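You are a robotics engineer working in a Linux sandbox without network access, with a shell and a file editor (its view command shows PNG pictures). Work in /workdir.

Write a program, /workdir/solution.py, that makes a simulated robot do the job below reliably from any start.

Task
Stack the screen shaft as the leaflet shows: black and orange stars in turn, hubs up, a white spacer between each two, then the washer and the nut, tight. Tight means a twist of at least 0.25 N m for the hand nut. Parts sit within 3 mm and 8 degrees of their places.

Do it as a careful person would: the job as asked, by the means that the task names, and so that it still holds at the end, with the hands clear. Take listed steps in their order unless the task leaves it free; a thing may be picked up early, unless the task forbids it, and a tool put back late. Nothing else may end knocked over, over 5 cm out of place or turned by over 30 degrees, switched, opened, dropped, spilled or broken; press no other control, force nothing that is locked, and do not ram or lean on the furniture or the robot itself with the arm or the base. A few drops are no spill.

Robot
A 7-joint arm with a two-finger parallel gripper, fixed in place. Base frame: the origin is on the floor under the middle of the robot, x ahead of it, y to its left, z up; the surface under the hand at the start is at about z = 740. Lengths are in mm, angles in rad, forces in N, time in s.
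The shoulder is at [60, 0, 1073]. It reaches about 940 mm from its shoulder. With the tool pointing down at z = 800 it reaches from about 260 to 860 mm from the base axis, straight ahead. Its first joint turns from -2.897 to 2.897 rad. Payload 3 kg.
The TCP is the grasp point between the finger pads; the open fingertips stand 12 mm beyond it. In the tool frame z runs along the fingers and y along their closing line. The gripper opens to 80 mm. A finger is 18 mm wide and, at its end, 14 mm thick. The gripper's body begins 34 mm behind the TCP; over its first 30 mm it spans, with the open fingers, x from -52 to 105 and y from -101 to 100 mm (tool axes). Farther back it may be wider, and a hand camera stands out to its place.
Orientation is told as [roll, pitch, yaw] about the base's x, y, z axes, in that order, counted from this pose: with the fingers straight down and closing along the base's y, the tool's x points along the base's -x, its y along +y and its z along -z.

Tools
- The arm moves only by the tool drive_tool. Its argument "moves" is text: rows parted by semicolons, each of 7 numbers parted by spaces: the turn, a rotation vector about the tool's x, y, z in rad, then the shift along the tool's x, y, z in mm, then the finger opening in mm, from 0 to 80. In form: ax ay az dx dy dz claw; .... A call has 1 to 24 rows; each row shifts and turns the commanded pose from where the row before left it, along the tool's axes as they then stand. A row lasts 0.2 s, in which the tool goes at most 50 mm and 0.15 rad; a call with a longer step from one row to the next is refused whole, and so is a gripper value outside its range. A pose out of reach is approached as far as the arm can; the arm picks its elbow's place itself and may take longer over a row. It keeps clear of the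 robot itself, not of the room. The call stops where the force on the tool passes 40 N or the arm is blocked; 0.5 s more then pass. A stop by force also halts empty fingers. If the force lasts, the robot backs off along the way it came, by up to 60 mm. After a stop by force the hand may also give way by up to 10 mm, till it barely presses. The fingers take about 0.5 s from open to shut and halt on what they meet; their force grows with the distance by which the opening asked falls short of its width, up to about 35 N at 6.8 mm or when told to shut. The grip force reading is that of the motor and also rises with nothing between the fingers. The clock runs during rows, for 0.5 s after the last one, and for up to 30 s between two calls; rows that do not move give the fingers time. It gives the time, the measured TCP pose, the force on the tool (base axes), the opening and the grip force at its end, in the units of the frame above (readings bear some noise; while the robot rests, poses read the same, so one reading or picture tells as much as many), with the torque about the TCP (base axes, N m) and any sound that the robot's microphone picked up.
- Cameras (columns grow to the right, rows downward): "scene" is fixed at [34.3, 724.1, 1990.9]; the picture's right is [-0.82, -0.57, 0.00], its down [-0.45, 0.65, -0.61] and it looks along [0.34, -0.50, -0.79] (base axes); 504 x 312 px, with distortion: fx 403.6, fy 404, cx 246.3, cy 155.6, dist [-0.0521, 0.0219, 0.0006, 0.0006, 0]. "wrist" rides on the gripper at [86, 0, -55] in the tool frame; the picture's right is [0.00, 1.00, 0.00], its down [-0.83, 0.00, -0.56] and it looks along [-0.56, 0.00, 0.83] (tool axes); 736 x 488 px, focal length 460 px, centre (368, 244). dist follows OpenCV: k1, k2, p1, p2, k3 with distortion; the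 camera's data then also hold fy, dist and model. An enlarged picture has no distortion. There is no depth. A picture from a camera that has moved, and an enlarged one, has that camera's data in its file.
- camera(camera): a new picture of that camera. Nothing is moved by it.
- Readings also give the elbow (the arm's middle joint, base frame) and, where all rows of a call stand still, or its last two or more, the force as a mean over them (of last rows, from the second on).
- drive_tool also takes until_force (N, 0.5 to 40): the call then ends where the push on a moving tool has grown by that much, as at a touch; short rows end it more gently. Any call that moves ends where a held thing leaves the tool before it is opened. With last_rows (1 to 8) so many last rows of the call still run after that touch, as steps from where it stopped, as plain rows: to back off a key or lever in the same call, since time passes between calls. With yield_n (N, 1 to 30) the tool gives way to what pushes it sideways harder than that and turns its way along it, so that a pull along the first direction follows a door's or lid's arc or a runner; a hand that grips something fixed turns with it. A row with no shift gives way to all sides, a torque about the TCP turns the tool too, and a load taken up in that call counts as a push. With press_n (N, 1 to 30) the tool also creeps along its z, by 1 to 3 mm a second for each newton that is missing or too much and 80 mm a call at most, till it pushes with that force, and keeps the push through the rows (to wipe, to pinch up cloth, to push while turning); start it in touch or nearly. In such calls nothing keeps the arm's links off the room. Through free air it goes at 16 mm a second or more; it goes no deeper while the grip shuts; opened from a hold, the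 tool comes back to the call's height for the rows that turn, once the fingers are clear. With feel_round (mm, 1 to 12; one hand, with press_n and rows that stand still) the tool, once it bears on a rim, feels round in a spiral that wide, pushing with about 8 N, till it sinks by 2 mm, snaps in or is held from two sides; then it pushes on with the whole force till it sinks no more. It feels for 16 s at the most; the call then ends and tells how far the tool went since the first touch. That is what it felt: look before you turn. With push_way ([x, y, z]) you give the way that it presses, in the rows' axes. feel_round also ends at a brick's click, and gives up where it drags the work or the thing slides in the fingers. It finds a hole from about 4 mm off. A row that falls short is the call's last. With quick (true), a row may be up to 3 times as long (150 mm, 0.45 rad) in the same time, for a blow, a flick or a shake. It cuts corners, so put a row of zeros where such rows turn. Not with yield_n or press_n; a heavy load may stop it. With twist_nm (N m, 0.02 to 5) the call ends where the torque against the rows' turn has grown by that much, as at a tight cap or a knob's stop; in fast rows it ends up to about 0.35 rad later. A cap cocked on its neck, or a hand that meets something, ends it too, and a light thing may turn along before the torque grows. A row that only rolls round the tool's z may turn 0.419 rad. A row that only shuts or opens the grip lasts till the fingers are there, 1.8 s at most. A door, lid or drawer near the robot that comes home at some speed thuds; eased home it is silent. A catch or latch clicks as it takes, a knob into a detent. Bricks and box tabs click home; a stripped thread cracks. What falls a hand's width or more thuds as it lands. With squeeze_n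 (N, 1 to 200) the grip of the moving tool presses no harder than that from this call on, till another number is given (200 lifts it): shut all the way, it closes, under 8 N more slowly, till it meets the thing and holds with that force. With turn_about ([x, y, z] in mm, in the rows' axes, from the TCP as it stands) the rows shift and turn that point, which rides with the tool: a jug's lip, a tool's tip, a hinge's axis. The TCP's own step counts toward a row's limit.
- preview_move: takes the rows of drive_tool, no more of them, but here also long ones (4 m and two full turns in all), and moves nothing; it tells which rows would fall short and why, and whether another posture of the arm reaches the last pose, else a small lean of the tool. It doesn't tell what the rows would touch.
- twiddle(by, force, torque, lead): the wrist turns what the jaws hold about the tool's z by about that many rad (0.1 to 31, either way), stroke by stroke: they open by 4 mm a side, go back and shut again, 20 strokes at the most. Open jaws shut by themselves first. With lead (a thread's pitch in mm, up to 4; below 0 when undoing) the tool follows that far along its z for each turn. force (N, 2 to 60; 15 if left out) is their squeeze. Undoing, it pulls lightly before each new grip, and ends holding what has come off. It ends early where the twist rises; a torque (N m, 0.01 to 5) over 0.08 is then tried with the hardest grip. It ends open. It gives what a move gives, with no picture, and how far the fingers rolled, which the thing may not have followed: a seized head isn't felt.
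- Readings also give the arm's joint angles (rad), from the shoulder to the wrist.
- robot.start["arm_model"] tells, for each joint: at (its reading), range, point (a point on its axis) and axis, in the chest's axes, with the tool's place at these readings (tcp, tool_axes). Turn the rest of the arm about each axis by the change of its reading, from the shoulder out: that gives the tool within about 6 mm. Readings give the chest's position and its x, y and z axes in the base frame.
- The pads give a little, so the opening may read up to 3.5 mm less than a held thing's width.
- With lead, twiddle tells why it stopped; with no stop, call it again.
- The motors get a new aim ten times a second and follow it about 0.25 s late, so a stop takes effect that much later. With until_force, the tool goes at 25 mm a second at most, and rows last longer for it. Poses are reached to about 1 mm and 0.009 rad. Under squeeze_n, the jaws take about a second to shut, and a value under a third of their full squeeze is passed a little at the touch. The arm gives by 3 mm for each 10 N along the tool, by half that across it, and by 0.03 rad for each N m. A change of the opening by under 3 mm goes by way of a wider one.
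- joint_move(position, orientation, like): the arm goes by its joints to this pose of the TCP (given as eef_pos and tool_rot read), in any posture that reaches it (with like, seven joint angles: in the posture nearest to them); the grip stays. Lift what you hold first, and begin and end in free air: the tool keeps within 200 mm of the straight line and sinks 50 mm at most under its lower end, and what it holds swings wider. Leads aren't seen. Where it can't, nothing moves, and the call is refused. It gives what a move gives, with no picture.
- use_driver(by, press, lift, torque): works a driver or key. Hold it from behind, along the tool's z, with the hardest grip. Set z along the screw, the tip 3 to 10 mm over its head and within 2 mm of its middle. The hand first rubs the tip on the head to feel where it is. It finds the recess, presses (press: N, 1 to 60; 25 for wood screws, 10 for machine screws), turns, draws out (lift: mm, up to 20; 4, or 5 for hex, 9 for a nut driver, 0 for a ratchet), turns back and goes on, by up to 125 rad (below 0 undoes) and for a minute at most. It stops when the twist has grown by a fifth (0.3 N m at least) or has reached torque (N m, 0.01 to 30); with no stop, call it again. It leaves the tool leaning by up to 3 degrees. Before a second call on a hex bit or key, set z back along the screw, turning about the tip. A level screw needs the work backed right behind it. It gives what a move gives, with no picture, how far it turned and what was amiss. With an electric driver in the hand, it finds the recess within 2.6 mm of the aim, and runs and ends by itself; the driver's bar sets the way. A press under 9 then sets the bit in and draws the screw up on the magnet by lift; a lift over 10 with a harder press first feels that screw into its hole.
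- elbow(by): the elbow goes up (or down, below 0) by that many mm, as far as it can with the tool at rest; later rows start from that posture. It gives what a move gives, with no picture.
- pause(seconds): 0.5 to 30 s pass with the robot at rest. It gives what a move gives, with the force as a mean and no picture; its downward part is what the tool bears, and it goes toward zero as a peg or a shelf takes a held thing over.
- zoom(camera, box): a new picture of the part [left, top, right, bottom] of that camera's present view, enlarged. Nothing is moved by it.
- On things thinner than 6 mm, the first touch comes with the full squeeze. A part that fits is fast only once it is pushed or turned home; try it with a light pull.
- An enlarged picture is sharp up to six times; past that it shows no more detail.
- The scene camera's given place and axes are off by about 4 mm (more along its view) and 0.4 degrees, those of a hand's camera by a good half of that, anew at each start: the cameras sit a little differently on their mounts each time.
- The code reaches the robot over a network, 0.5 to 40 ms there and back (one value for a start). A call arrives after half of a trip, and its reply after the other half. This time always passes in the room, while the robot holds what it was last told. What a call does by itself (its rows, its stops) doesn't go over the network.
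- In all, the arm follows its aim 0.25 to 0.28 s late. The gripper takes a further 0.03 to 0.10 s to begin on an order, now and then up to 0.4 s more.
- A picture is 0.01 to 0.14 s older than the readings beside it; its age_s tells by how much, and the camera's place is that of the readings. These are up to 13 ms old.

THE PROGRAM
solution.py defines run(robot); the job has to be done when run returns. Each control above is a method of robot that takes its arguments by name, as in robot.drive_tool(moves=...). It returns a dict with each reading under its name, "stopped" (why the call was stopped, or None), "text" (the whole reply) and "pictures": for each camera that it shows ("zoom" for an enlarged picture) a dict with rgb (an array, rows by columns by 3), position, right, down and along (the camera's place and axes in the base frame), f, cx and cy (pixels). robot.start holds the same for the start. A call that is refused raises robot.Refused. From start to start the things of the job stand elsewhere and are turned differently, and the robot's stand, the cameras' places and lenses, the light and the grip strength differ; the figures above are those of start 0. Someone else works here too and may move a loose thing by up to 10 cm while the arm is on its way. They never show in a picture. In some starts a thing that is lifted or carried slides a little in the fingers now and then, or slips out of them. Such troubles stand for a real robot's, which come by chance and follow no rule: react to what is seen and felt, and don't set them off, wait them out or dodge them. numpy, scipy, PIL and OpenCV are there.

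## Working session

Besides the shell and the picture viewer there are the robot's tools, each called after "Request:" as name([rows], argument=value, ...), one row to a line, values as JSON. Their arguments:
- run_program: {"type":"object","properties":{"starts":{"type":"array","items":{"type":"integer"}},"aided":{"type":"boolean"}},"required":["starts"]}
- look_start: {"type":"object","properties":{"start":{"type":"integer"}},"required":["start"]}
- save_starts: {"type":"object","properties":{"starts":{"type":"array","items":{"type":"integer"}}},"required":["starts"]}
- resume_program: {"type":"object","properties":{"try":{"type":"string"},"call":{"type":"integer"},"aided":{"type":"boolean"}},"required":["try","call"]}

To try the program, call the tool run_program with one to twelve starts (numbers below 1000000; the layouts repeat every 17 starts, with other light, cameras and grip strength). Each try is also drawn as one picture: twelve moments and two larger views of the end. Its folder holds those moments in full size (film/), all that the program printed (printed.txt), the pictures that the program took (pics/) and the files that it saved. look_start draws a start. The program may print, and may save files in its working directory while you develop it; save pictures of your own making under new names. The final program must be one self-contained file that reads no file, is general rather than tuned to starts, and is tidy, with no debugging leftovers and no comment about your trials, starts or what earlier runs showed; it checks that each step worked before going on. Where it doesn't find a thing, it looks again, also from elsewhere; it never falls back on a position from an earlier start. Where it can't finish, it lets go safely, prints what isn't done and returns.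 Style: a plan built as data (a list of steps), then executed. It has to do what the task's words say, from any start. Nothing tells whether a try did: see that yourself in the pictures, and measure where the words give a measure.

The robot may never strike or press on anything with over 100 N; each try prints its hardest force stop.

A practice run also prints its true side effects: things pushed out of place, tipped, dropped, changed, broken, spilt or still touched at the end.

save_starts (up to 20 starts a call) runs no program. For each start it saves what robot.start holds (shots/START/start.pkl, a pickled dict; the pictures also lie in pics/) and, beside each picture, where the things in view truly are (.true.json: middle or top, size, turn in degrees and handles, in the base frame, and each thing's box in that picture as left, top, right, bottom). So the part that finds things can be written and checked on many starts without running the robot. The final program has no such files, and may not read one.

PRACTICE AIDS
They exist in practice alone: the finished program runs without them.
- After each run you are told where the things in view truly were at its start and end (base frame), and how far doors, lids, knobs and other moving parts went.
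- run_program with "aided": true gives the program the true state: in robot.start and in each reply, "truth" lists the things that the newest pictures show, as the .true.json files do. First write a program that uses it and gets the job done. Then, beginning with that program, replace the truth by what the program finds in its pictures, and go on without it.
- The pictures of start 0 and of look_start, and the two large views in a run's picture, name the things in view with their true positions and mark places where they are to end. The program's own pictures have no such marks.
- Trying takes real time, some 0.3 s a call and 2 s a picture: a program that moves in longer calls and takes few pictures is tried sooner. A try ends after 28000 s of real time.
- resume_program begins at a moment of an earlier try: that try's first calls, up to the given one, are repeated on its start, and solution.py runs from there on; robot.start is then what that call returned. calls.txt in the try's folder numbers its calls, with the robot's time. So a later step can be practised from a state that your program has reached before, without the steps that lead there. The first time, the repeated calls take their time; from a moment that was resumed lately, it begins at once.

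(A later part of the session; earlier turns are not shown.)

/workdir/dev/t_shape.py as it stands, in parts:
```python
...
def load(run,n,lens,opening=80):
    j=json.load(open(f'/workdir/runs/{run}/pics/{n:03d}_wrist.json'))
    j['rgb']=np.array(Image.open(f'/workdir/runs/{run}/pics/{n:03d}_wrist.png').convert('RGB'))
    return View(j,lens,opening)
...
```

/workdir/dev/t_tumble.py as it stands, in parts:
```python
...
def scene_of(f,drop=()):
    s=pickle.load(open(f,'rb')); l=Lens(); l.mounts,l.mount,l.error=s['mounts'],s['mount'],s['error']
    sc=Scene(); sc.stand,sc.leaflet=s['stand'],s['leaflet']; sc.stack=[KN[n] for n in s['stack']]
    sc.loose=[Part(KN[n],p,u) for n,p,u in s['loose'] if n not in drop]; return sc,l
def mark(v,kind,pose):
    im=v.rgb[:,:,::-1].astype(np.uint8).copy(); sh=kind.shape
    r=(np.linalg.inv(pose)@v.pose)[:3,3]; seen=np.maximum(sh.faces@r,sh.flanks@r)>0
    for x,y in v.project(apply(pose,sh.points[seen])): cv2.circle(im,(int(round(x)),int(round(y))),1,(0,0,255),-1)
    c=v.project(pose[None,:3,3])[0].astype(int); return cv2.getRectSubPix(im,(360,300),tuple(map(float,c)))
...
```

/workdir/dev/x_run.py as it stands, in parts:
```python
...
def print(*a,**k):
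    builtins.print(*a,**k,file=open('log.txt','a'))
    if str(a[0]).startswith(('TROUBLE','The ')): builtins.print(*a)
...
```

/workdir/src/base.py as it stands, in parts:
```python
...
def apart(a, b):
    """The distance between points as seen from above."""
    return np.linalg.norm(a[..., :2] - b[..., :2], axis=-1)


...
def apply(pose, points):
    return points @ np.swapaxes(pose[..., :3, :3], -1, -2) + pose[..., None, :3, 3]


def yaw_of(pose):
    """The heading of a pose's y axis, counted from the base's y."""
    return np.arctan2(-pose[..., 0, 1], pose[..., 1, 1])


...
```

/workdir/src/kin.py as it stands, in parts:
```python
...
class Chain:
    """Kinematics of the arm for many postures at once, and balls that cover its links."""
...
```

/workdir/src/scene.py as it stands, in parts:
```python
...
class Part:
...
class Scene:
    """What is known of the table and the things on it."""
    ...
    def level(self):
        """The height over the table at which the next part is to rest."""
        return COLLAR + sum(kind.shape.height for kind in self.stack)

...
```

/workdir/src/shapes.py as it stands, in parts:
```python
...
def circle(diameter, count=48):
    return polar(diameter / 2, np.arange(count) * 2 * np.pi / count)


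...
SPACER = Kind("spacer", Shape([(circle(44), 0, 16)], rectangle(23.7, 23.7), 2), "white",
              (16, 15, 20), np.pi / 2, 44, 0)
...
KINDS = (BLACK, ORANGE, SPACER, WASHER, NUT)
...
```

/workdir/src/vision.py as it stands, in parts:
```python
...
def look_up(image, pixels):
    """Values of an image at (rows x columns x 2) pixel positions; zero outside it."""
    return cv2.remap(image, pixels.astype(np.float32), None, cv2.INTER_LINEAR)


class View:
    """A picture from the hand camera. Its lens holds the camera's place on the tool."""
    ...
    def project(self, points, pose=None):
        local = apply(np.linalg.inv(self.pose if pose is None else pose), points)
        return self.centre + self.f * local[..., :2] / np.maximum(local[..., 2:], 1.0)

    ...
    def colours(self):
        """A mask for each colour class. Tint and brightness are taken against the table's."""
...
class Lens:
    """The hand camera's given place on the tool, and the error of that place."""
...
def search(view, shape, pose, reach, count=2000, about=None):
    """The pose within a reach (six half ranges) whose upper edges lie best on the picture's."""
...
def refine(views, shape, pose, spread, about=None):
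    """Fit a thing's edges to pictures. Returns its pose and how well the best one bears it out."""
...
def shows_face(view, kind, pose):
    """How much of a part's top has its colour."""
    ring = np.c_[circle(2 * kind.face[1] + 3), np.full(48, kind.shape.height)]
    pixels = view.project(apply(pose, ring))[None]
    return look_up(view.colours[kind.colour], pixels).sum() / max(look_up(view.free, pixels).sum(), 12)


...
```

```bash
cd /workdir; cat src/vision.py
```

```text
# ---------------------------------------------------------------- seeing

TINTS = {"table": (0.0, 0.0), "grey": (0.2, 0.16), "orange": (0.7, -0.3), "blue": (-0.1, 0.45)}


PAD_CORNERS = np.array([(9, -49.2, 7.8), (9, 49.2, 7.8)])


def camera_pose(picture):
    axes = np.column_stack([picture["right"], picture["down"], picture["along"]])
    return frame(Rotation.from_matrix(axes).as_matrix(), picture["position"])


def look_up(image, pixels):
    """Values of an image at (rows x columns x 2) pixel positions; zero outside it."""
    return cv2.remap(image, pixels.astype(np.float32), None, cv2.INTER_LINEAR)


class View:
    """A picture from the hand camera. Its lens holds the camera's place on the tool."""

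    def __init__(self, picture, lens, opening):
        self.given, self.lens = camera_pose(picture), lens
        self.f, self.centre = picture["f"], np.array([picture["cx"], picture["cy"]]) - 0.5
        self.rgb = picture["rgb"].astype(np.float32)
        self.opening, self.free = opening, self._beside_fingers(opening)
        self.contrasts = {}

    @property
    def pose(self):
        return self.given @ self.lens.error

    @property
    def tool(self):
        return self.given @ np.linalg.inv(self.lens.mount)

    def project(self, points, pose=None):
        local = apply(np.linalg.inv(self.pose if pose is None else pose), points)
        return self.centre + self.f * local[..., :2] / np.maximum(local[..., 2:], 1.0)

    def scale(self, point):
        """Pixels per mm at a point."""
        return self.f / max(20.0, (point - self.pose[:3, 3]) @ self.pose[:3, 2])

    def _beside_fingers(self, opening):
        free = np.zeros(self.rgb.shape[:2], np.float32)
        free[3:-3, 3:-3] = 1
        for side in (-1, 1):
            for sections in (((13, 11, 16), (-12, 12, 18)), ((-8, 12, 18), (-34, 13, 32))):
                corners = [(x, side * (opening / 2 + y), z) for z, half, thick in sections
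                           for x in (-half, half) for y in (-1.5, thick)]
                pixels = self.project(np.array(corners), self.lens.mount @ self.lens.error)
                cv2.fillConvexPoly(free, cv2.convexHull(pixels.astype(np.int32)), 0.0)
        return free

    @cached_property
    def colours(self):
        """A mask for each colour class. Tint and brightness are taken against the table's."""
        log = np.log(cv2.GaussianBlur(self.rgb, (0, 0), 0.7) + 5)
        tint, light = log[..., ::2] - log[..., 1:2], log.mean(2)
        green = (tint.max(2) < -0.05) & (tint.sum(2) < -0.2) & (self.free > 0)
        if green.sum() < 500:
            green = self.free > 0
        tint -= np.median(tint[green], 0)
        light -= np.percentile(light[green], 60)
        nearest = np.argmin([np.linalg.norm(tint - t, axis=2) for t in TINTS.values()], 0)
        masks = {name: nearest == k for k, name in enumerate(TINTS)}
        masks["white"] = masks["grey"] & (light > 0.2)
        masks["black"] = masks["grey"] & (light < 0.05)
        masks["table"] &= light < 0.45
        return {name: mask * self.free for name, mask in masks.items()}

    def ground_grid(self, z, area, cell):
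        """The points of a level plane over an area (x0, x1, y0, y1), and their pixels."""
        x, y = np.meshgrid(np.arange(*area[:2], cell), np.arange(*area[2:], cell))
        points = np.stack([x, y, np.full_like(x, z)], -1)
        return points, self.project(points)

    def contrast(self, blur):
        """The tensor (xx, xy, yy) of relative colour change, at a blur in pixels."""
        blur = 2 ** (round(2 * np.log2(max(blur, 0.7))) / 2)
        if blur not in self.contrasts:
            log = np.log(cv2.GaussianBlur(self.rgb, (0, 0), blur) + 10)
            dy, dx = (2.5 * blur * d for d in np.gradient(log, axis=(0, 1)))
            tensor = np.stack([(dx * dx).sum(2), (dx * dy).sum(2), (dy * dy).sum(2)], -1)
            self.contrasts[blur] = (tensor * self.free[..., None]).astype(np.float32)
        return self.contrasts[blur]

    def outline(self, shape, pose, chosen):
        """Pixels and picture normals of chosen edge points, for one pose or many."""
        points, tangents = shape.points[chosen], shape.tangents[chosen]
        pixels = self.project(apply(pose, points))
        along = self.project(apply(pose, points + 0.2 * tangents)) - pixels
        along /= np.linalg.norm(along, axis=-1, keepdims=True) + 1e-9
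        return pixels, along[..., ::-1] * (1, -1)

    def in_sight(self, shape, pose):
        """Which edge points of a thing this picture can show."""
        eye = (np.linalg.inv(pose) @ self.pose)[:3, 3]
        points = apply(pose, shape.points)
        pixels, sideways = self.project(points), apply(np.linalg.inv(self.tool), points)[:, 1]
        inside = ((pixels > 4) & (pixels < np.array(self.rgb.shape[1::-1]) - 5)).all(1)
        clear = (look_up(self.free, pixels[None])[0] > 0.99) | (np.abs(sideways) < self.opening / 2 + 1)
        return shape.exposed(eye) & inside & clear


class Lens:
    """The hand camera's given place on the tool, and the error of that place."""

    def __init__(self):
        self.mounts, self.mount, self.error = [], np.eye(4), np.eye(4)

    def note(self, tool, picture):
        self.mounts.append(np.linalg.inv(tool) @ camera_pose(picture))
        mean = np.mean(self.mounts, 0)
        self.mount = frame(Rotation.from_matrix(mean[:3, :3]).as_matrix(), mean[:3, 3])


def nudged(pose, by, about=None):
    """A pose after a shift and a turn (six numbers) in its own frame, or in another one."""
    move = frame(rotation(by[..., 3:]), by[..., :3])
    return pose @ move if about is None else about @ move @ np.linalg.inv(about) @ pose


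def edge_strength(view, shape, poses, chosen, blur):
    """For each pose and chosen edge point, how clear an edge (0 to 1) the picture has there."""
    pixels, normals = view.outline(shape, poses, chosen)
    xx, xy, yy = np.moveaxis(look_up(view.contrast(blur * view.scale(poses[0, :3, 3])), pixels), -1, 0)
    nx, ny = np.moveaxis(normals, -1, 0)
    across = np.maximum(0, nx * nx * xx + 2 * nx * ny * xy + ny * ny * yy)
    strength = np.sqrt(np.maximum(0, 3 * across - 2 * (xx + yy)))
    return strength / (strength + 0.3)


def search(view, shape, pose, reach, count=2000, about=None):
    """The pose within a reach (six half ranges) whose upper edges lie best on the picture's."""
    random = np.random.default_rng(0)
    upper = np.flatnonzero(shape.weights >= 1)
    upper = upper[::1 + len(upper) // 150]
    best = np.zeros((1, 6))
    for share, blur, keep in ((1.0, 1.4, 12), (0.2, 0.9, 6), (0.07, 0.5, 1)):
        tries = best[np.arange(count) % len(best)]
        tries[len(best):] += share * reach * random.uniform(-1, 1, (count - len(best), 6))
        score = edge_strength(view, shape, nudged(pose, tries, about), upper, blur) @ shape.weights[upper]
        best = tries[np.argsort(-score)[:keep]]
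        count = max(400, count // 3)
    return nudged(pose, best[0], about)


def edge_support(views, shape, poses, blur):
    """For poses of a part, at any tilt, the mean strength of the edges that face the camera."""
    chosen = np.arange(0, len(shape.points), 1 + len(shape.points) // 130)
    total, count = 0, 0
    for view in views:
        eyes = (np.linalg.inv(poses) @ view.pose)[:, :3, 3]
        seen = np.maximum(eyes @ shape.faces[chosen].T, eyes @ shape.flanks[chosen].T) > 0
        total += (edge_strength(view, shape, poses, chosen, blur) * seen).sum(1)
        count += seen.sum(1)
    return total / count


def fit_tumbled(views, kind, middle):
    """The pose of a part that lies anyhow round a point, and how well the pictures bear it out."""
    random, to_foot = np.random.default_rng(0), upright(0, 0, -kind.shape.height / 2)
    best = frame(Rotation.random(16000, random).as_matrix(), middle)
    if kind in STARS:  # a star rests nearly level, and its middle is less sure
        best = nudged(upright(*middle), random.uniform(-1, 1, (16000, 6)) * (5, 5, 8, 0.3, 0.3, np.pi / 4))
    for count, shift, turn, blur, keep in ((16000, 5, 0, 2.0, 200), (8000, 3, 0.25, 1.4, 50), (4000, 1.5, 0.12, 0.9, 12),
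                                           (2000, 0.7, 0.05, 0.5, 4), (800, 0.3, 0.02, 0.35, 1)):
        tries = nudged(best[np.arange(count) % len(best)], random.uniform(-1, 1, (count, 6)) * np.repeat((shift, turn), 3))
        scores = edge_support(views, kind.shape, tries @ to_foot, blur)
        best = tries[np.argsort(-scores)[:keep]]
    return best[0] @ to_foot, scores.max()


class Match:
    """For each visible edge point of a thing, the edge beside it in a picture."""

    def __init__(self, view, shape, pose, reach):
        self.view = view
        seen = view.in_sight(shape, pose)
        self.share = seen[shape.weights >= 1].mean()
        self.points, self.rank = shape.points[seen], shape.weights[seen]
        self.normals, self.places, self.weights = np.zeros((0, 2)), np.zeros(0), np.zeros(0)
        if seen.any():
            self._find_edges(*view.outline(shape, pose, seen), reach)

    def _find_edges(self, pixels, normals, reach):
        offsets = np.arange(-reach - 1.5, reach + 1.6, 0.5)
        lines = pixels[:, None] + offsets[:, None] * normals[:, None]
        sideways = normals[:, None, ::-1] * (1, -1)
        profile = sum(look_up(self.view.rgb, lines + k * sideways) for k in (-1, 0, 1)) / 3
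        change = np.linalg.norm(profile[:, 4:] - profile[:, :-4], axis=2)
        relative = change / (np.linalg.norm(profile[:, 4:] + profile[:, :-4], axis=2) / 2 + 15)
        left, mid, right = change[:, :-2], change[:, 1:-1], change[:, 2:]
        offsets, relative = offsets[3:-3], relative[:, 1:-1]
        merit = ((mid >= left) & (mid > right)) * relative * np.exp(-(offsets / reach) ** 2)
        k = np.arange(len(pixels)), merit.argmax(1)
        between_samples = 0.25 * (right - left)[k] / np.maximum((2 * mid - left - right)[k], 1e-6)
        strength = relative[k] * (merit[k] > 0)
        self.normals = normals
        self.places = (pixels * normals).sum(1) + offsets[k[1]] + np.clip(between_samples, -1, 1)
        self.weights = strength ** 2 / (strength ** 2 + 0.08 ** 2)

    def misfit(self, pose, camera=None):
        """Pixels from the model's edges to the picture's."""
        pixels = self.view.project(apply(pose, self.points), camera)
        return (pixels * self.normals).sum(1) - self.places

    def support(self, pose):
        """The share of the visible upper edges that the picture bears out."""
        upper = self.rank >= 1
        close = np.abs(self.misfit(pose)) < 0.9 + 0.2 * self.view.scale(pose[:3, 3])
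        return float((self.weights * close)[upper].mean()) if upper.sum() > 12 else 0.0


def least_misfit(misfit, weights, spread, tolerance, rounds=4):
    """Robust least squares about zero, with a prior spread for each unknown (0: fixed)."""
    free = np.flatnonzero(spread)
    x = np.zeros(len(spread))
    now = misfit(x)
    steps = 0.01 * np.diag(spread)[free]
    slopes = np.array([(misfit(step) - now) / 0.01 for step in steps])
    for _ in range(rounds):
        left = now + x[free] @ slopes
        trust = slopes * weights / (1 + (left / tolerance) ** 2)
        x[free] = -np.linalg.solve(trust @ slopes.T + np.eye(len(free)), trust @ now)
    return x * spread


def refine(views, shape, pose, spread, about=None):
    """Fit a thing's edges to pictures. Returns its pose and how well the best one bears it out."""
    for mm, tolerance in ((1.5, 1.5), (1.0, 1.0), (0.5, 0.6), (0.5, 0.6)):
        matches = [Match(v, shape, pose, max(2.0, mm * v.scale(pose[:3, 3]))) for v in views]
        weights = np.concatenate([m.weights * m.rank for m in matches])
        if weights.sum() < 5:
            return pose, 0.0
        pose = nudged(pose, least_misfit(
            lambda x: np.concatenate([m.misfit(nudged(pose, x, about)) for m in matches]),
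            weights, spread, tolerance), about)
    return pose, max(m.support(pose) * min(1.0, m.share / 0.35) for m in matches)


def level(shift, turn):
    """Six half ranges for a thing that lies flat."""
    return np.array([shift, shift, 0, 0, 0, turn])


def fit_lying(view, kind, pose, shift=10.0):
    """The pose of a part that lies flat near a pose, at any turn, and its support."""
    pose = search(view, kind.shape, pose, level(shift, kind.period / 2))
    turns = (0, np.pi / 4) if kind in STARS else (0,)  # a star's arms leave the hole's turn open
    spread = level(3, 0.1 if kind.period else 0)
    fits = [refine([view], kind.shape, pose @ upright(0, 0, 0, t), spread) for t in turns]
    pose, support = max(fits, key=lambda fit: fit[1])
    return pose, support * (shows_face(view, kind, pose) > 0.6)


def fit_held(view, kind, grasp):
    """The pose in the tool frame of a part between the pads, near a former one, and its support.

    The part may have slid, turned, or swung about the closing line; a small swing is not trusted."""
    tool, turn = view.tool, 0.2 if kind.period else 0
    spread, best = np.array([2, 0.3, 2, 0, 0, turn / 6]), (tool @ grasp, 0.0)
    for reach, count in (((2, 0.5, 2, 0, 0, turn / 4), 1000), ((12, 0.5, 12, 0.02, 0.4, turn), 20000)):
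        pose = search(view, kind.shape, tool @ grasp, np.array(reach), count, tool)
        straight = refine([view], kind.shape, pose, spread, tool)
        swung = refine([view], kind.shape, straight[0], spread + (0, 0, 0, 0.005, 0.03, 0), tool)
        fit = swung if np.linalg.norm((swung[0] - straight[0])[:3, 2]) > 0.03 else straight
        best = fit if fit[1] > best[1] + 0.05 else best
        if best[1] > 0.75:
            break
    return np.linalg.inv(tool) @ best[0], best[1]


def ring_share(mask, known, inner, outer, cell):
    """For each cell, the share of a ring round it that a mask covers, of what is known."""
    span = np.arange(-int(outer / cell), int(outer / cell) + 1) * cell
    radius = np.hypot(*np.meshgrid(span, span))
    ring = ((radius >= inner) & (radius <= outer)).astype(np.float32)
    covered, seen = (cv2.filter2D(m, -1, ring / ring.sum(), borderType=cv2.BORDER_REPLICATE)
                     for m in (mask, known))
    return covered / np.maximum(seen, 0.75)


def peaks(score, points, least, apart):
    """The points of a score's highest peaks, no two of them close together."""
    score, found = score.copy(), []
    while score.max() > least and len(found) < 8:
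        found.append(points[np.unravel_index(score.argmax(), score.shape)])
        score[np.linalg.norm(points - found[-1], axis=-1) < apart] = 0
    return found


def spots_like(view, kind, table, mask, cell=2.5):
    """Places on the table where a picture, within a mask, shows the colour and size of a kind of part."""
    height, inner, outer = kind.face
    points, pixels = view.ground_grid(table + height, WORKSPACE, cell)
    own, green, known = (look_up(m, pixels) for m in
                         (view.colours[kind.colour] * mask, view.colours["table"], view.free))
    rim = kind.shape.radius
    score = ring_share(own, known, inner, outer, cell)
    score *= 1 - ring_share(own, known, rim + 5, rim + 14, cell)
    score *= ring_share(green, known, rim + 2, rim + 20, cell) > 0.3
    return peaks(score, points, 0.45, rim)


def small_blobs(view, table, mask, cell=2.5):
    """Places on the table where a mask has a patch as large as a small part, however that lies."""
    points, pixels = view.ground_grid(table + 15, WORKSPACE, cell)
    patch, known = look_up(mask, pixels), look_up(view.free, pixels)
    around = ring_share(patch + 1 - known, np.ones_like(known), 32, 46, cell)
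    return peaks(ring_share(patch, known, 0, 22, cell) - 1.3 * around, points, 0.22, 70)


def blob_middle(views, masks, place, radius):
    """The point near a place that lies best within a blob of that radius in all masks."""
    points = place + np.mgrid[-40:41:2, -40:41:2, -12:30:2].reshape(3, 41, -1).transpose(1, 2, 0)
    score = np.prod([look_up(cv2.GaussianBlur(mask, (0, 0), 0.55 * radius * view.scale(place)),
                             view.project(points)) for view, mask in zip(views, masks)], 0)
    return points[np.unravel_index(score.argmax(), score.shape)]


def shows_face(view, kind, pose):
    """How much of a part's top has its colour."""
    ring = np.c_[circle(2 * kind.face[1] + 3), np.full(48, kind.shape.height)]
    pixels = view.project(apply(pose, ring))[None]
    return look_up(view.colours[kind.colour], pixels).sum() / max(look_up(view.free, pixels).sum(), 12)


def find_stand(views, table, cell=3.0):
    """The pose of the shaft's stand, from its blue plate; None if no picture shows it."""
    for view in views:
        points, pixels = view.ground_grid(table + 8, WORKSPACE, cell)
        blue, known = look_up(view.colours["blue"], pixels), look_up(view.free, pixels)
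        green = look_up(view.colours["table"], pixels)
        score = ring_share(blue, known, 34, 50, cell) * (ring_share(green, known, 95, 115, cell) > 0.5)
        for x, y, _ in peaks(score, points, 0.45, 120):
            middle = points[(blue > 0.5) & (np.hypot(points[..., 0] - x, points[..., 1] - y) < 110)]
            pose = upright(*(middle.min(0) + middle.max(0))[:2] / 2, table)
            pose = search(view, STAND, pose, level(14, np.pi / 2), 8000)
            pose, support = refine([view], STAND, pose, level(3, 0.05))
            if support > 0.55:
                return pose
    return None


def find_leaflet(views, table):
    """The pose of the middle of the leaflet's foot, x pointing behind it; None if not seen."""
    def sheet(across, up):
        behind, above = (LEAFLET_FOOT + np.outer(up, unit(LEAFLET_TOP - LEAFLET_FOOT))).T
        return np.c_[behind, across, above]

    def border(inset):
        foot, side = np.linspace(-195, 195, 21), np.linspace(15, 150, 8)
        return np.vstack([sheet(foot, np.full(21, inset))] + [
            sheet(np.full(8, s * (LEAFLET_WIDTH / 2 - inset)), side) for s in (-1, 1)])

    def score(poses, inset):
        total = 0
        for view in views:
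            paper = view.colours["white"] - view.colours["table"]
            inner, outer = (look_up(paper, view.project(apply(poses, border(d)))) for d in (inset, -inset))
            total = total + (inner - outer).mean(1)
        return total

    centres = []
    for view in views:
        points, pixels = view.ground_grid(table + 60, (300, 1400, -900, 900), 8.0)
        white = cv2.blur(look_up(view.colours["white"], pixels), (15, 15))
        centres += peaks(white, points, 0.6, 150)
    if not centres:
        return None
    random = np.random.default_rng(0)
    best = np.array([(x, y, np.arctan2(y, x) / 2) for x, y, _ in centres])
    for reach, inset in (((150, 200, 0.8), 30), ((40, 60, 0.15), 14), ((12, 20, 0.05), 6), ((4, 6, 0.02), 3)):
        tries = best[np.arange(6000) % len(best)] + random.uniform(-1, 1, (6000, 3)) * reach
        scores = score(upright(tries[:, 0], tries[:, 1], table, tries[:, 2]), inset)
        best = tries[np.argsort(-scores)[:15]]
    x, y, yaw = best.mean(0)
    return upright(x, y, table, yaw) if scores.max() > 0.9 else None


def sightings(view, shape, pose, heights):
    """Pixels (height, column, row) at which a picture shows points on the axis of a thing."""
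    if view.in_sight(shape, pose)[shape.weights >= 1].mean() < 0.45:
        return []
    tilt = 0.015 * (len(heights) > 1)
    pose = search(view, shape, pose, np.array([8, 8, 0, tilt, tilt, 0.01]), 2000 if tilt else 500)
    pose, support = refine([view], shape, pose, np.array([3, 3, 4, tilt, tilt, 0.02]))
    pixels = view.project(apply(pose, np.outer(heights, UP)))
    shown = look_up(view.free, pixels[None])[0] > 0.99
    return list(np.c_[heights, pixels][shown]) if support > 0.6 else []


def pad_corners(views):
    """Pixels at which pictures show the outer corners of the open fingers' dark pads."""
    light = np.mean([np.log(view.rgb.mean(2) + 10) for view in views], 0)
    view, along = views[0], np.linspace(0, 1, 12)[:, None]
    grid = np.stack(np.meshgrid(*[np.linspace(-1, 1, 41)] * 2), -1).reshape(-1, 1, 2)
    pixels = view.project(PAD_CORNERS, view.lens.mount)
    for corner, pixel in zip(PAD_CORNERS, pixels):
        inward = np.array([(0, -np.sign(corner[1]), 0), (0, 0, -1)])
        edges = corner + np.vstack([(1 + 6 * along) * inward[0], (2 + 12 * along) * inward[1]])
        across, shift = np.repeat(inward[::-1], len(along), 0), np.zeros(2)
        for reach, depth, darkness in ((36, 1.0, 1.5), (4, 0.2, 1.0)):
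            tries = shift + reach * grid
            inner, outer = (look_up(light, tries + view.project(edges + d * across, view.lens.mount))
                            for d in (depth, -depth))
            shift = tries[(outer - darkness * inner).mean(1).argmax(), 0]
        pixel += shift
    return pixels


def calibrate(lens, views, things):
    """Fit the camera's error, the table's height and the things' places to all pictures.

    A thing is a shape, its pose and the heights of its marks. Returns the new poses."""
    seen = [(k, n, *sighting) for k, thing in enumerate(things) for n, view in enumerate(views)
            for sighting in sightings(view, *thing)]
    thing, picture = np.array(seen, int)[:, :2].T
    marks, pixels = np.array(seen)[:, 2, None, None] * UP, np.array(seen)[:, 3:]
    poses, given = np.array([pose for _, pose, _ in things]), np.array([view.given for view in views])
    pixels = np.vstack([pixels, pad_corners(views)])
    spread = np.concatenate([(2.5, 2.5, 2.5, 0.005, 0.005, 0.005, 1.0)] + [(10, 10)] * len(things)
                            + [(0.3, 0.3, 0.3, 0.001, 0.001, 0.001)] * len(views))

    def unpack(x):
        moves, sways = np.split(x[7:], [2 * len(things)])
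        error = nudged(lens.error, x[:6])
        placed = shifted(poses, np.c_[moves.reshape(-1, 2), np.full(len(things), x[6])])
        return error, placed, nudged(given @ error, sways.reshape(-1, 6))

    def misfit(x):
        error, placed, cameras = unpack(x)
        shown = views[0].project(apply(placed[thing], marks), cameras[picture])[:, 0]
        return (np.vstack([shown, views[0].project(PAD_CORNERS, lens.mount @ error)]) - pixels).ravel()

    x = least_misfit(misfit, np.full(pixels.size, 6.0), spread, 0.8, 20)
    r=misfit(x); print('   calib n',len(seen),'mad %.2f max %.1f'%(np.median(abs(r)),abs(r).max()), r[-4:].round(1))  #DBG
    lens.error, poses, _ = unpack(x)
    return poses
```

```bash
cd /workdir; cat dev/show.py; ls runs/032_start20 runs/032_start20/pics | head -80; tail -40 runs/032_start20/calls.txt | cut -c1-200; cat runs/032_start20/printed.txt
```

```text
import sys,cv2,numpy as np
# usage: show.py run:n run:n ...  -> /tmp/s.png
ims=[]
for a in sys.argv[1:]:
    r,n=a.split(':'); im=cv2.imread(f'/workdir/runs/{r}/pics/{int(n):03d}_wrist.png'); cv2.putText(im,a,(5,25),0,0.8,(0,255,255),2); ims.append(im)
c=2 if len(ims)<=4 else 3
while len(ims)%c: ims.append(ims[0]*0)
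m=np.vstack([np.hstack(ims[i:i+c]) for i in range(0,len(ims),c)]); s=min(1,1200/m.shape[1])
cv2.imwrite('/tmp/s.png',cv2.resize(m,None,fx=s,fy=s,interpolation=cv2.INTER_AREA))
runs/032_start20:
calls.txt
film
film.png
log.txt
pics
printed.txt
solution.py
state00.pkl
trouble.pkl

runs/032_start20/pics:
000_scene.json
000_scene.png
000_wrist.json
000_wrist.png
002_wrist.json
002_wrist.png
004_wrist.json
004_wrist.png
007_wrist.json
007_wrist.png
010_wrist.json
010_wrist.png
012_wrist.json
012_wrist.png
015_wrist.json
015_wrist.png
019_wrist.json
019_wrist.png
021_wrist.json
021_wrist.png
030_wrist.json
030_wrist.png
039_wrist.json
039_wrist.png
041_wrist.json
041_wrist.png
049_wrist.json
049_wrist.png
059_wrist.json
059_wrist.png
061_wrist.json
061_wrist.png
069_wrist.json
069_wrist.png
078_wrist.json
078_wrist.png
080_wrist.json
080_wrist.png
089_wrist.json
089_wrist.png
097_wrist.json
097_wrist.png
101_wrist.json
101_wrist.png
103_wrist.json
103_wrist.png
105_wrist.json
105_wrist.png
107_wrist.json
107_wrist.png
110_wrist.json
110_wrist.png
112_wrist.json
112_wrist.png
114_wrist.json
114_wrist.png
116_wrist.json
116_wrist.png
119_wrist.json
119_wrist.png
121_wrist.json
121_wrist.png
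123_wrist.json
123_wrist.png
127_wrist.json
127_wrist.png
128_zoom.json
128_zoom.png
73 153.7 s drive_tool
74 155.0 s drive_tool
75 155.9 s drive_tool
76 160.4 s drive_tool
77 167.2 s joint_move
78 169.1 s drive_tool
79 169.1 s camera
80 171.7 s drive_tool
81 177.1 s joint_move
82 177.1 s camera
83 178.9 s joint_move
84 178.9 s camera
85 181.6 s joint_move
86 181.6 s camera
87 185.5 s joint_move
88 185.5 s camera
89 187.9 s joint_move
90 187.9 s camera
91 189.6 s joint_move
92 189.6 s camera
93 191.9 s joint_move
94 191.9 s camera
95 196.2 s joint_move
96 196.2 s camera
97 198.9 s joint_move
98 198.9 s camera
99 200.9 s joint_move
100 200.9 s camera
101 202.8 s joint_move
102 202.8 s camera
103 207.2 s joint_move
104 207.2 s camera
105 207.3 s zoom
106 214.1 s joint_move
107 214.1 s camera
108 214.1 s zoom
109 216.5 s joint_move
110 216.5 s camera
111 216.5 s zoom
112 227.5 s drive_tool
TROUBLE gather the arm cannot get at the spacer 216.5
```

```bash
cd /workdir; ls runs/032_start19/pics | tail -30; tail -30 runs/032_start19/calls.txt | cut -c1-200; cat dev/res.sh dev/t_tumble.py dev/t_shape.py
```

```text
261_wrist.json
261_wrist.png
265_wrist.json
265_wrist.png
267_wrist.json
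267_wrist.png
268_zoom.json
268_zoom.png
270_wrist.json
270_wrist.png
272_wrist.json
272_wrist.png
274_wrist.json
274_wrist.png
276_wrist.json
276_wrist.png
278_wrist.json
278_wrist.png
280_wrist.json
280_wrist.png
283_wrist.json
283_wrist.png
285_wrist.json
285_wrist.png
287_wrist.json
287_wrist.png
289_wrist.json
289_wrist.png
291_wrist.json
291_wrist.png
229 361.3 s camera
230 364.3 s drive_tool
231 366.2 s joint_move
232 366.2 s camera
233 368.3 s joint_move
234 368.3 s camera
235 368.3 s zoom
236 370.8 s joint_move
237 370.8 s camera
238 372.7 s joint_move
239 372.7 s camera
240 375.5 s joint_move
241 375.5 s camera
242 379.1 s joint_move
243 379.1 s camera
244 380.8 s joint_move
245 380.8 s camera
246 382.6 s joint_move
247 382.6 s camera
248 384.9 s joint_move
249 384.9 s camera
250 389.2 s joint_move
251 389.2 s camera
252 391.4 s joint_move
253 391.4 s camera
254 393.3 s joint_move
255 393.3 s camera
256 395.4 s joint_move
257 395.4 s camera
258 397.9 s drive_tool
#!/bin/bash
# usage: res.sh state.pkl script.py
cd /workdir; echo "STATE='$(base64 -w0 $1)'" > /tmp/state.py; dev/build.sh src/job.py /tmp/state.py dev/x_res.py $2
exec(open('/workdir/dev/t_shape.py').read().split("if __name__")[0])
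import time,glob
def scene_of(f,drop=()):
    s=pickle.load(open(f,'rb')); l=Lens(); l.mounts,l.mount,l.error=s['mounts'],s['mount'],s['error']
    sc=Scene(); sc.stand,sc.leaflet=s['stand'],s['leaflet']; sc.stack=[KN[n] for n in s['stack']]
    sc.loose=[Part(KN[n],p,u) for n,p,u in s['loose'] if n not in drop]; return sc,l
def mark(v,kind,pose):
    im=v.rgb[:,:,::-1].astype(np.uint8).copy(); sh=kind.shape
    r=(np.linalg.inv(pose)@v.pose)[:3,3]; seen=np.maximum(sh.faces@r,sh.flanks@r)>0
    for x,y in v.project(apply(pose,sh.points[seen])): cv2.circle(im,(int(round(x)),int(round(y))),1,(0,0,255),-1)
    c=v.project(pose[None,:3,3])[0].astype(int); return cv2.getRectSubPix(im,(360,300),tuple(map(float,c)))
if __name__=='__main__':
    sc,l=scene_of('/workdir/runs/028_start8/tipped.pkl',('nut','washer'))
    for f in sorted(glob.glob('/workdir/runs/028_start8/pics/*wrist.png'))[-3:]:
        print([p.round().tolist() for p in sc.strays(load('028_start8',int(f.split('/')[-1][:3]),l,68))])
    ims=[]
    for name,kind,p in (('nut',NUT,(306,351,755)),('washer',WASHER,(425,376,755))):
        vs=[View(z,l,62) for v,z in pickle.load(open(f'/workdir/runs/028_start8/shots_{name}.pkl','rb'))][:3]
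        t=time.time(); m=sc.middle_of_stray(vs,np.array(p,float))
        for k in (SPACER,WASHER,NUT):
            pose,s=fit_tumbled(vs,k,m); print(name,k.name,m,Part(k,pose).place.round(1),pose[:3,2].round(2),round(s,2),round(time.time()-t,1))
            if k is kind: ims.append(np.hstack([mark(v,k,pose) for v in vs]))
    cv2.imwrite('/tmp/s.png',np.vstack(ims))
exec(open('/workdir/dev/env.py').read())
from PIL import Image
def load(run,n,lens,opening=80):
    j=json.load(open(f'/workdir/runs/{run}/pics/{n:03d}_wrist.json'))
    j['rgb']=np.array(Image.open(f'/workdir/runs/{run}/pics/{n:03d}_wrist.png').convert('RGB'))
    return View(j,lens,opening)
def lens_of(run,k=0):
    s=pickle.load(open(f'/workdir/runs/{run}/state{k:02d}.pkl','rb')); l=Lens(); l.mounts,l.mount,l.error=s['mounts'],s['mount'],s['error']; return l,s
KN={k.name:k for k in KINDS}
if __name__=='__main__':
    lens,s=lens_of('011_start0',1)
    print(json.load(open('/workdir/runs/011_start0/pics/063_wrist.json')))
    for n,p,sup in s['loose']: print(n,p[:3,3],np.degrees(yaw_of(p)),sup)
    ims=[]
    for n,kind,xy in ((63,BLACK,None),(110,ORANGE,(534,319))):
        v=load('011_start0',n,lens,63)
        c=[(np.linalg.norm(p[:2,3]-v.tool[:2,3]),p) for nm,p,_ in s['loose'] if nm==kind.name]
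        p=min(c,key=lambda t:t[0])[1]
        p,sup=refine([v],kind.shape,p,level(3,.1)); print(sup,p[:3,3])
        ims.append(draw(v,[(kind.shape,p)],2,1.5))
    cv2.imwrite('/workdir/dev/v1.png',ims[0]);cv2.imwrite('/workdir/dev/v2.png',ims[1])
```

```bash
cd /workdir; python dev/show.py 032_start20:97 032_start20:101 032_start20:103 032_start20:127; cp /tmp/s.png /tmp/s1.png; python dev/show.py 032_start19:265 032_start19:267 032_start19:261 032_start19:278; ls runs/032_start20/pics | tail -12
```

```text
127_wrist.json
127_wrist.png
128_zoom.json
128_zoom.png
133_wrist.json
133_wrist.png
134_zoom.json
134_zoom.png
136_wrist.json
136_wrist.png
137_zoom.json
137_zoom.png
```

View /tmp/s1.png

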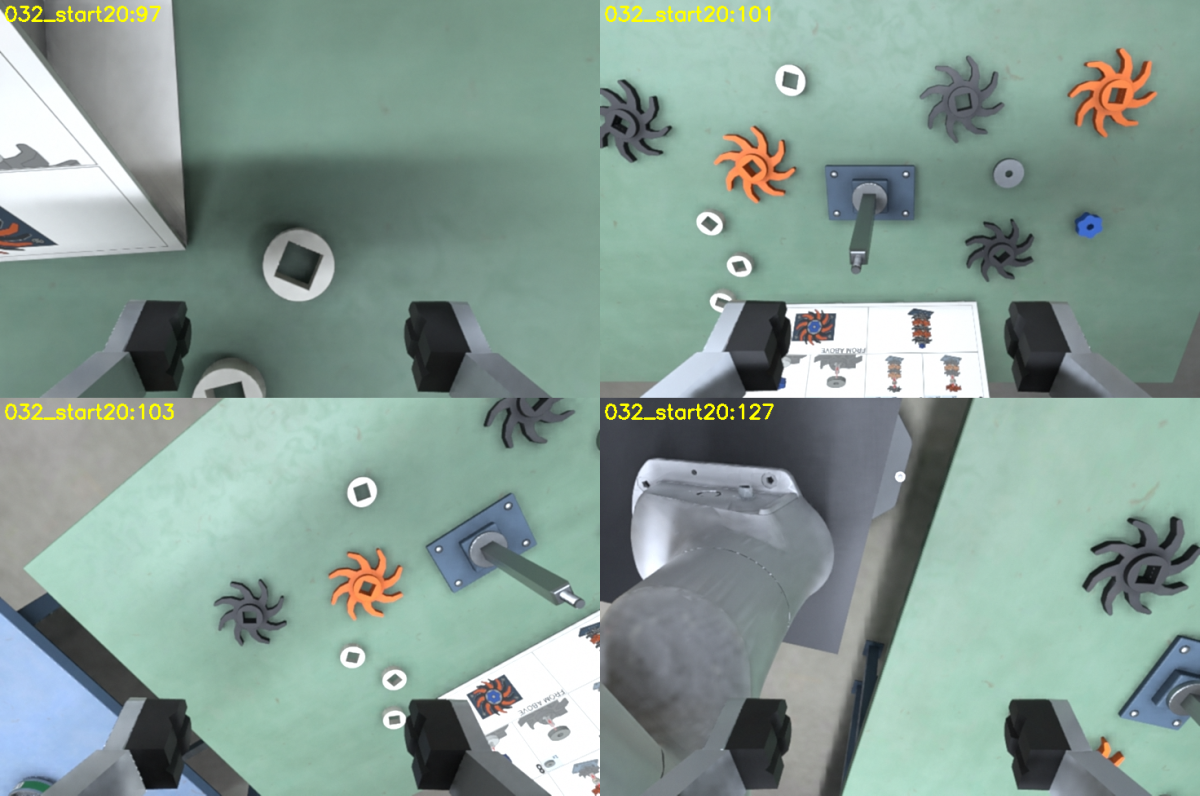

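View /tmp/s.png

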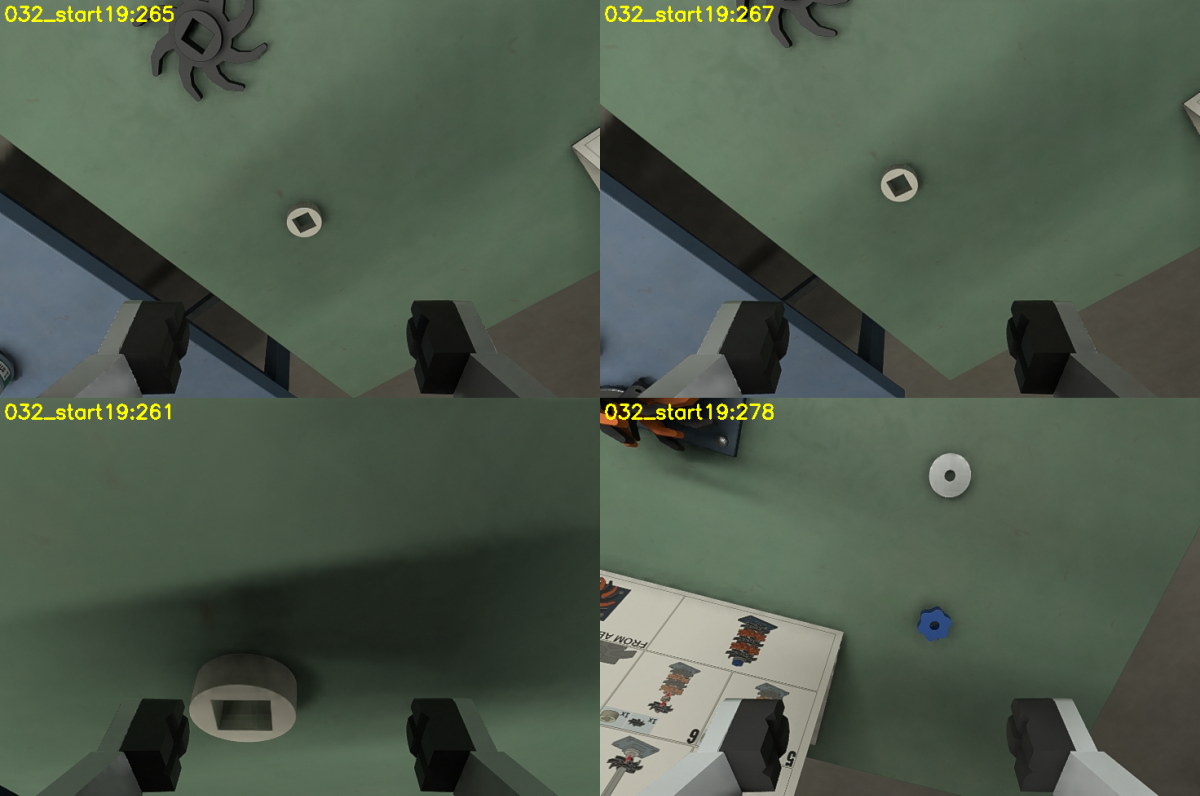

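```bash
cd /workdir; cat dev/env.py; cat > /tmp/t.py <<'E'
exec(open('/workdir/dev/t_tumble.py').read().split("if __name__")[0])
sc,l=scene_of('/workdir/runs/032_start20/state00.pkl')
v=load('032_start20',97,l,62)
p=min(sc.loose,key=lambda p:apart(p.place,np.array([866,-344])))
print(p.place,np.degrees(yaw_of(p.pose)),p.support)
pose,s=refine([v],SPACER.shape,p.pose,level(3,.1)); print(pose[:3,3],s)
pose=search(v,SPACER.shape,p.pose,level(12,np.pi/4)); pose,s=refine([v],SPACER.shape,pose,level(3,.1)); print(pose[:3,3],np.degrees(yaw_of(pose)),s,shows_face(v,SPACER,pose))
pose2,s=refine([v],SPACER.shape,pose,np.array([3,3,4,0,0,.1])); print(pose2[:3,3],s)
log=np.log(cv2.GaussianBlur(v.rgb,(0,0),.7)+5); light=log.mean(2)
g=v.colours['table']>0; ref=np.percentile(light[g],60)
ring=np.c_[circle(33),np.full(48,16)]; px=v.project(apply(pose,ring))[None]
print(look_up((light-ref).astype(np.float32),px).round(2))
ring=np.c_[circle(70),np.full(48,0)]; px=v.project(apply(pose,ring))[None]
print(look_up((light-ref).astype(np.float32),px).round(2))
cv2.imwrite('/tmp/s.png',cv2.resize(mark(v,SPACER,pose),None,fx=2,fy=2))
E
python /tmp/t.py
```

```text
import pickle,time,sys,glob
for f in ['head','base','shapes','kin','vision','scene']: exec(compile(open(f'/workdir/src/{f}.py').read(),f,'exec'))
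np.set_printoptions(precision=2,suppress=True,linewidth=200)
def pose_of(r): return frame(Rotation.from_euler('xyz',r['tool_rot']).as_matrix()@DOWN,r['eef_pos'])
def draw(view,items,k=2,gain=1.0):
    im=cv2.resize(np.clip(view.rgb[:,:,::-1]*gain*(0.6+0.4*view.free[...,None]),0,255).astype('u1'),None,fx=k,fy=k,interpolation=cv2.INTER_CUBIC)
    for shape,pose in items:
        s=view.in_sight(shape,pose)
        for (u,v),w in zip(view.project(apply(pose,shape.points[s])),shape.weights[s]):
            cv2.circle(im,(int((u+.5)*k),int((v+.5)*k)),1,(0,0,255) if w>=1 else (255,255,0),-1)
    return im
def kind_of(t):
    n=t['name']
    if 'screen star' in n: return BLACK if max(t['size'])<128 else ORANGE
    return {'star spacer':SPACER,'end washer':WASHER,'hand nut':NUT}.get(n)
import json
ST=[(590,-50),(590,0),(590,-100),(640,-50),(690,0),(590,50),(590,-100),(640,-100),(640,-50),(640,-50),(690,0),(690,50),(590,100),(640,0),(640,0),(690,50),(590,0)]
LF=[(816,-10,0),(788,-88,-2),(818,-57,1),(871,-62,1),(923,-18,-1),(825,49,0),(820,-56,-1),(837,-187,-8),(842,0,-1),(872,-43,-1.6),(916,-3,0),(894,-55,-8),(822,92,-1.5),(855,-97,4),(860,-25,0),(873,-38,-8),(759,-117,2)]
def true_scene(s):
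    st=pickle.load(open(f'/workdir/shots/{s}/start.pkl','rb')); sc=Scene()
    T=json.load(open(f'/workdir/shots/{s}/pics/000_scene.true.json'))['things']
    sc.loose=[Part(kind_of(t),upright(*t['centre'][:2],740,np.radians(t['yaw']))) for t in T if kind_of(t)]
    sc.stand=upright(*ST[s],740); sc.leaflet=upright(*LF[s][:2],740,np.radians(LF[s][2]))
    return st,scTraceback (most recent call last):
  File "/tmp/t.py", line 1, in <module>
    exec(open('/workdir/dev/t_tumble.py').read().split("if __name__")[0])
    ~~~~^^^^^^^^^^^^^^^^^^^^^^^^^^^^^^^^^^^^^^^^^^^^^^^^^^^^^^^^^^^^^^^^^
  File "<string>", line 1
    exec(open('/workdir/dev/t_shape.py').read().split("
                                                      ^
SyntaxError: unterminated string literal (detected at line 1)
```

View /tmp/s.png

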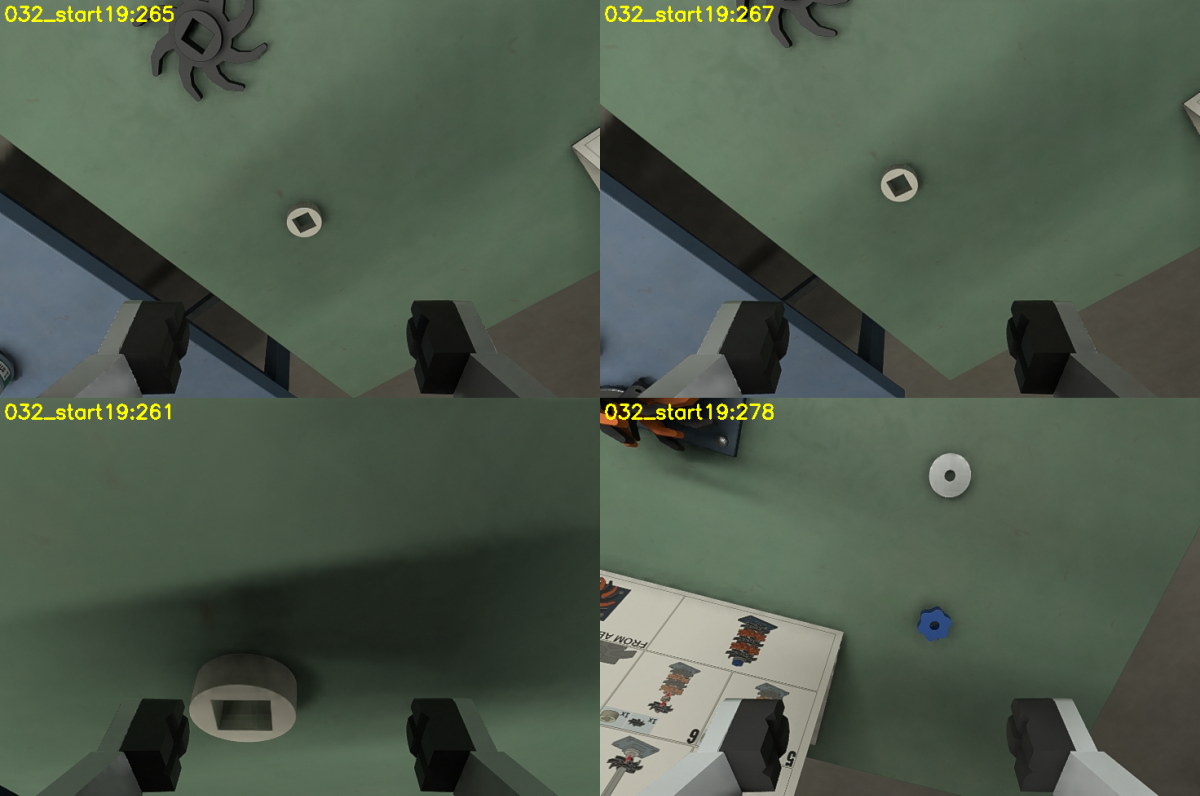

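```bash
cd /workdir; cat > dev/lib.py <<'E'
exec(open('/workdir/dev/env.py').read())
from PIL import Image
KN={k.name:k for k in KINDS}
def load(run,n,lens,opening=80):
    f=glob.glob(f'/workdir/runs/{run}/pics/{n:03d}_[wz]*.json')[0]
    j=json.load(open(f)); j['rgb']=np.array(Image.open(f[:-4]+'png').convert('RGB'))
    return View(j,lens,opening)
def scene_of(f,drop=()):
    s=pickle.load(open('/workdir/runs/'+f,'rb')); l=Lens(); l.mounts,l.mount,l.error=s['mounts'],s['mount'],s['error']
    sc=Scene(); sc.stand,sc.leaflet=s['stand'],s['leaflet']; sc.stack=[KN[n] for n in s['stack']]
    sc.loose=[Part(KN[n],p,u) for n,p,u in s['loose'] if n not in drop]; return sc,l,Chain(s['start'])
def mark(v,kind,pose,size=(360,300)):
    im=v.rgb[:,:,::-1].astype(np.uint8).copy(); sh=kind.shape
    r=(np.linalg.inv(pose)@v.pose)[:3,3]; seen=np.maximum(sh.faces@r,sh.flanks@r)>0
    for x,y in v.project(apply(pose,sh.points[seen])): cv2.circle(im,(int(round(x)),int(round(y))),1,(0,0,255),-1)
    c=v.project(pose[None,:3,3])[0].astype(int); return cv2.getRectSubPix(im,size,tuple(map(float,c)))
E
sed -i '1s/.*/exec(open("\/workdir\/dev\/lib.py").read())/; s#sc,l=scene_of(./workdir/runs/#sc,l,ch=scene_of('"'"'#' /tmp/t.py; python /tmp/t.py
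```

```text
[ 865.54 -344.06  746.83] -22.88535144872497 0.9195172190666199
[ 866.83 -343.78  738.83] 0.3973281979560852
[ 863.93 -342.4   738.83] -24.999197625944735 0.9715591669082642 0.5807292
[ 864.02 -342.4   739.28] 0.9717496037483215
[[ 0.13  0.1   0.07  0.04  0.02  0.02 -0.17  0.03  0.03  0.04  0.06  0.09  0.15  0.21  0.26  0.31  0.35  0.38  0.19  0.43  0.44  0.44  0.43  0.43  0.43  0.45  0.45  0.46  0.48  0.49  0.2   0.45
   0.45  0.45  0.45  0.45  0.44  0.42  0.38  0.34  0.3   0.28  0.01  0.2   0.19  0.18  0.16  0.15]]
[[-0.54 -0.55 -0.58 -0.6  -0.61 -0.63 -0.65 -0.67 -0.67 -0.66 -0.61 -0.58 -0.52 -0.41 -0.33 -0.27 -0.23 -0.21 -0.19 -0.18 -0.17 -0.18 -0.18 -0.21 -0.2  -0.21 -0.19 -0.19 -0.16 -0.14 -0.12 -0.1
  -0.09 -0.11 -0.09 -0.09 -0.12 -0.16 -0.18 -0.23 -0.28 -0.3  -0.37 -0.39 -0.43 -0.46 -0.48 -0.5 ]]
```

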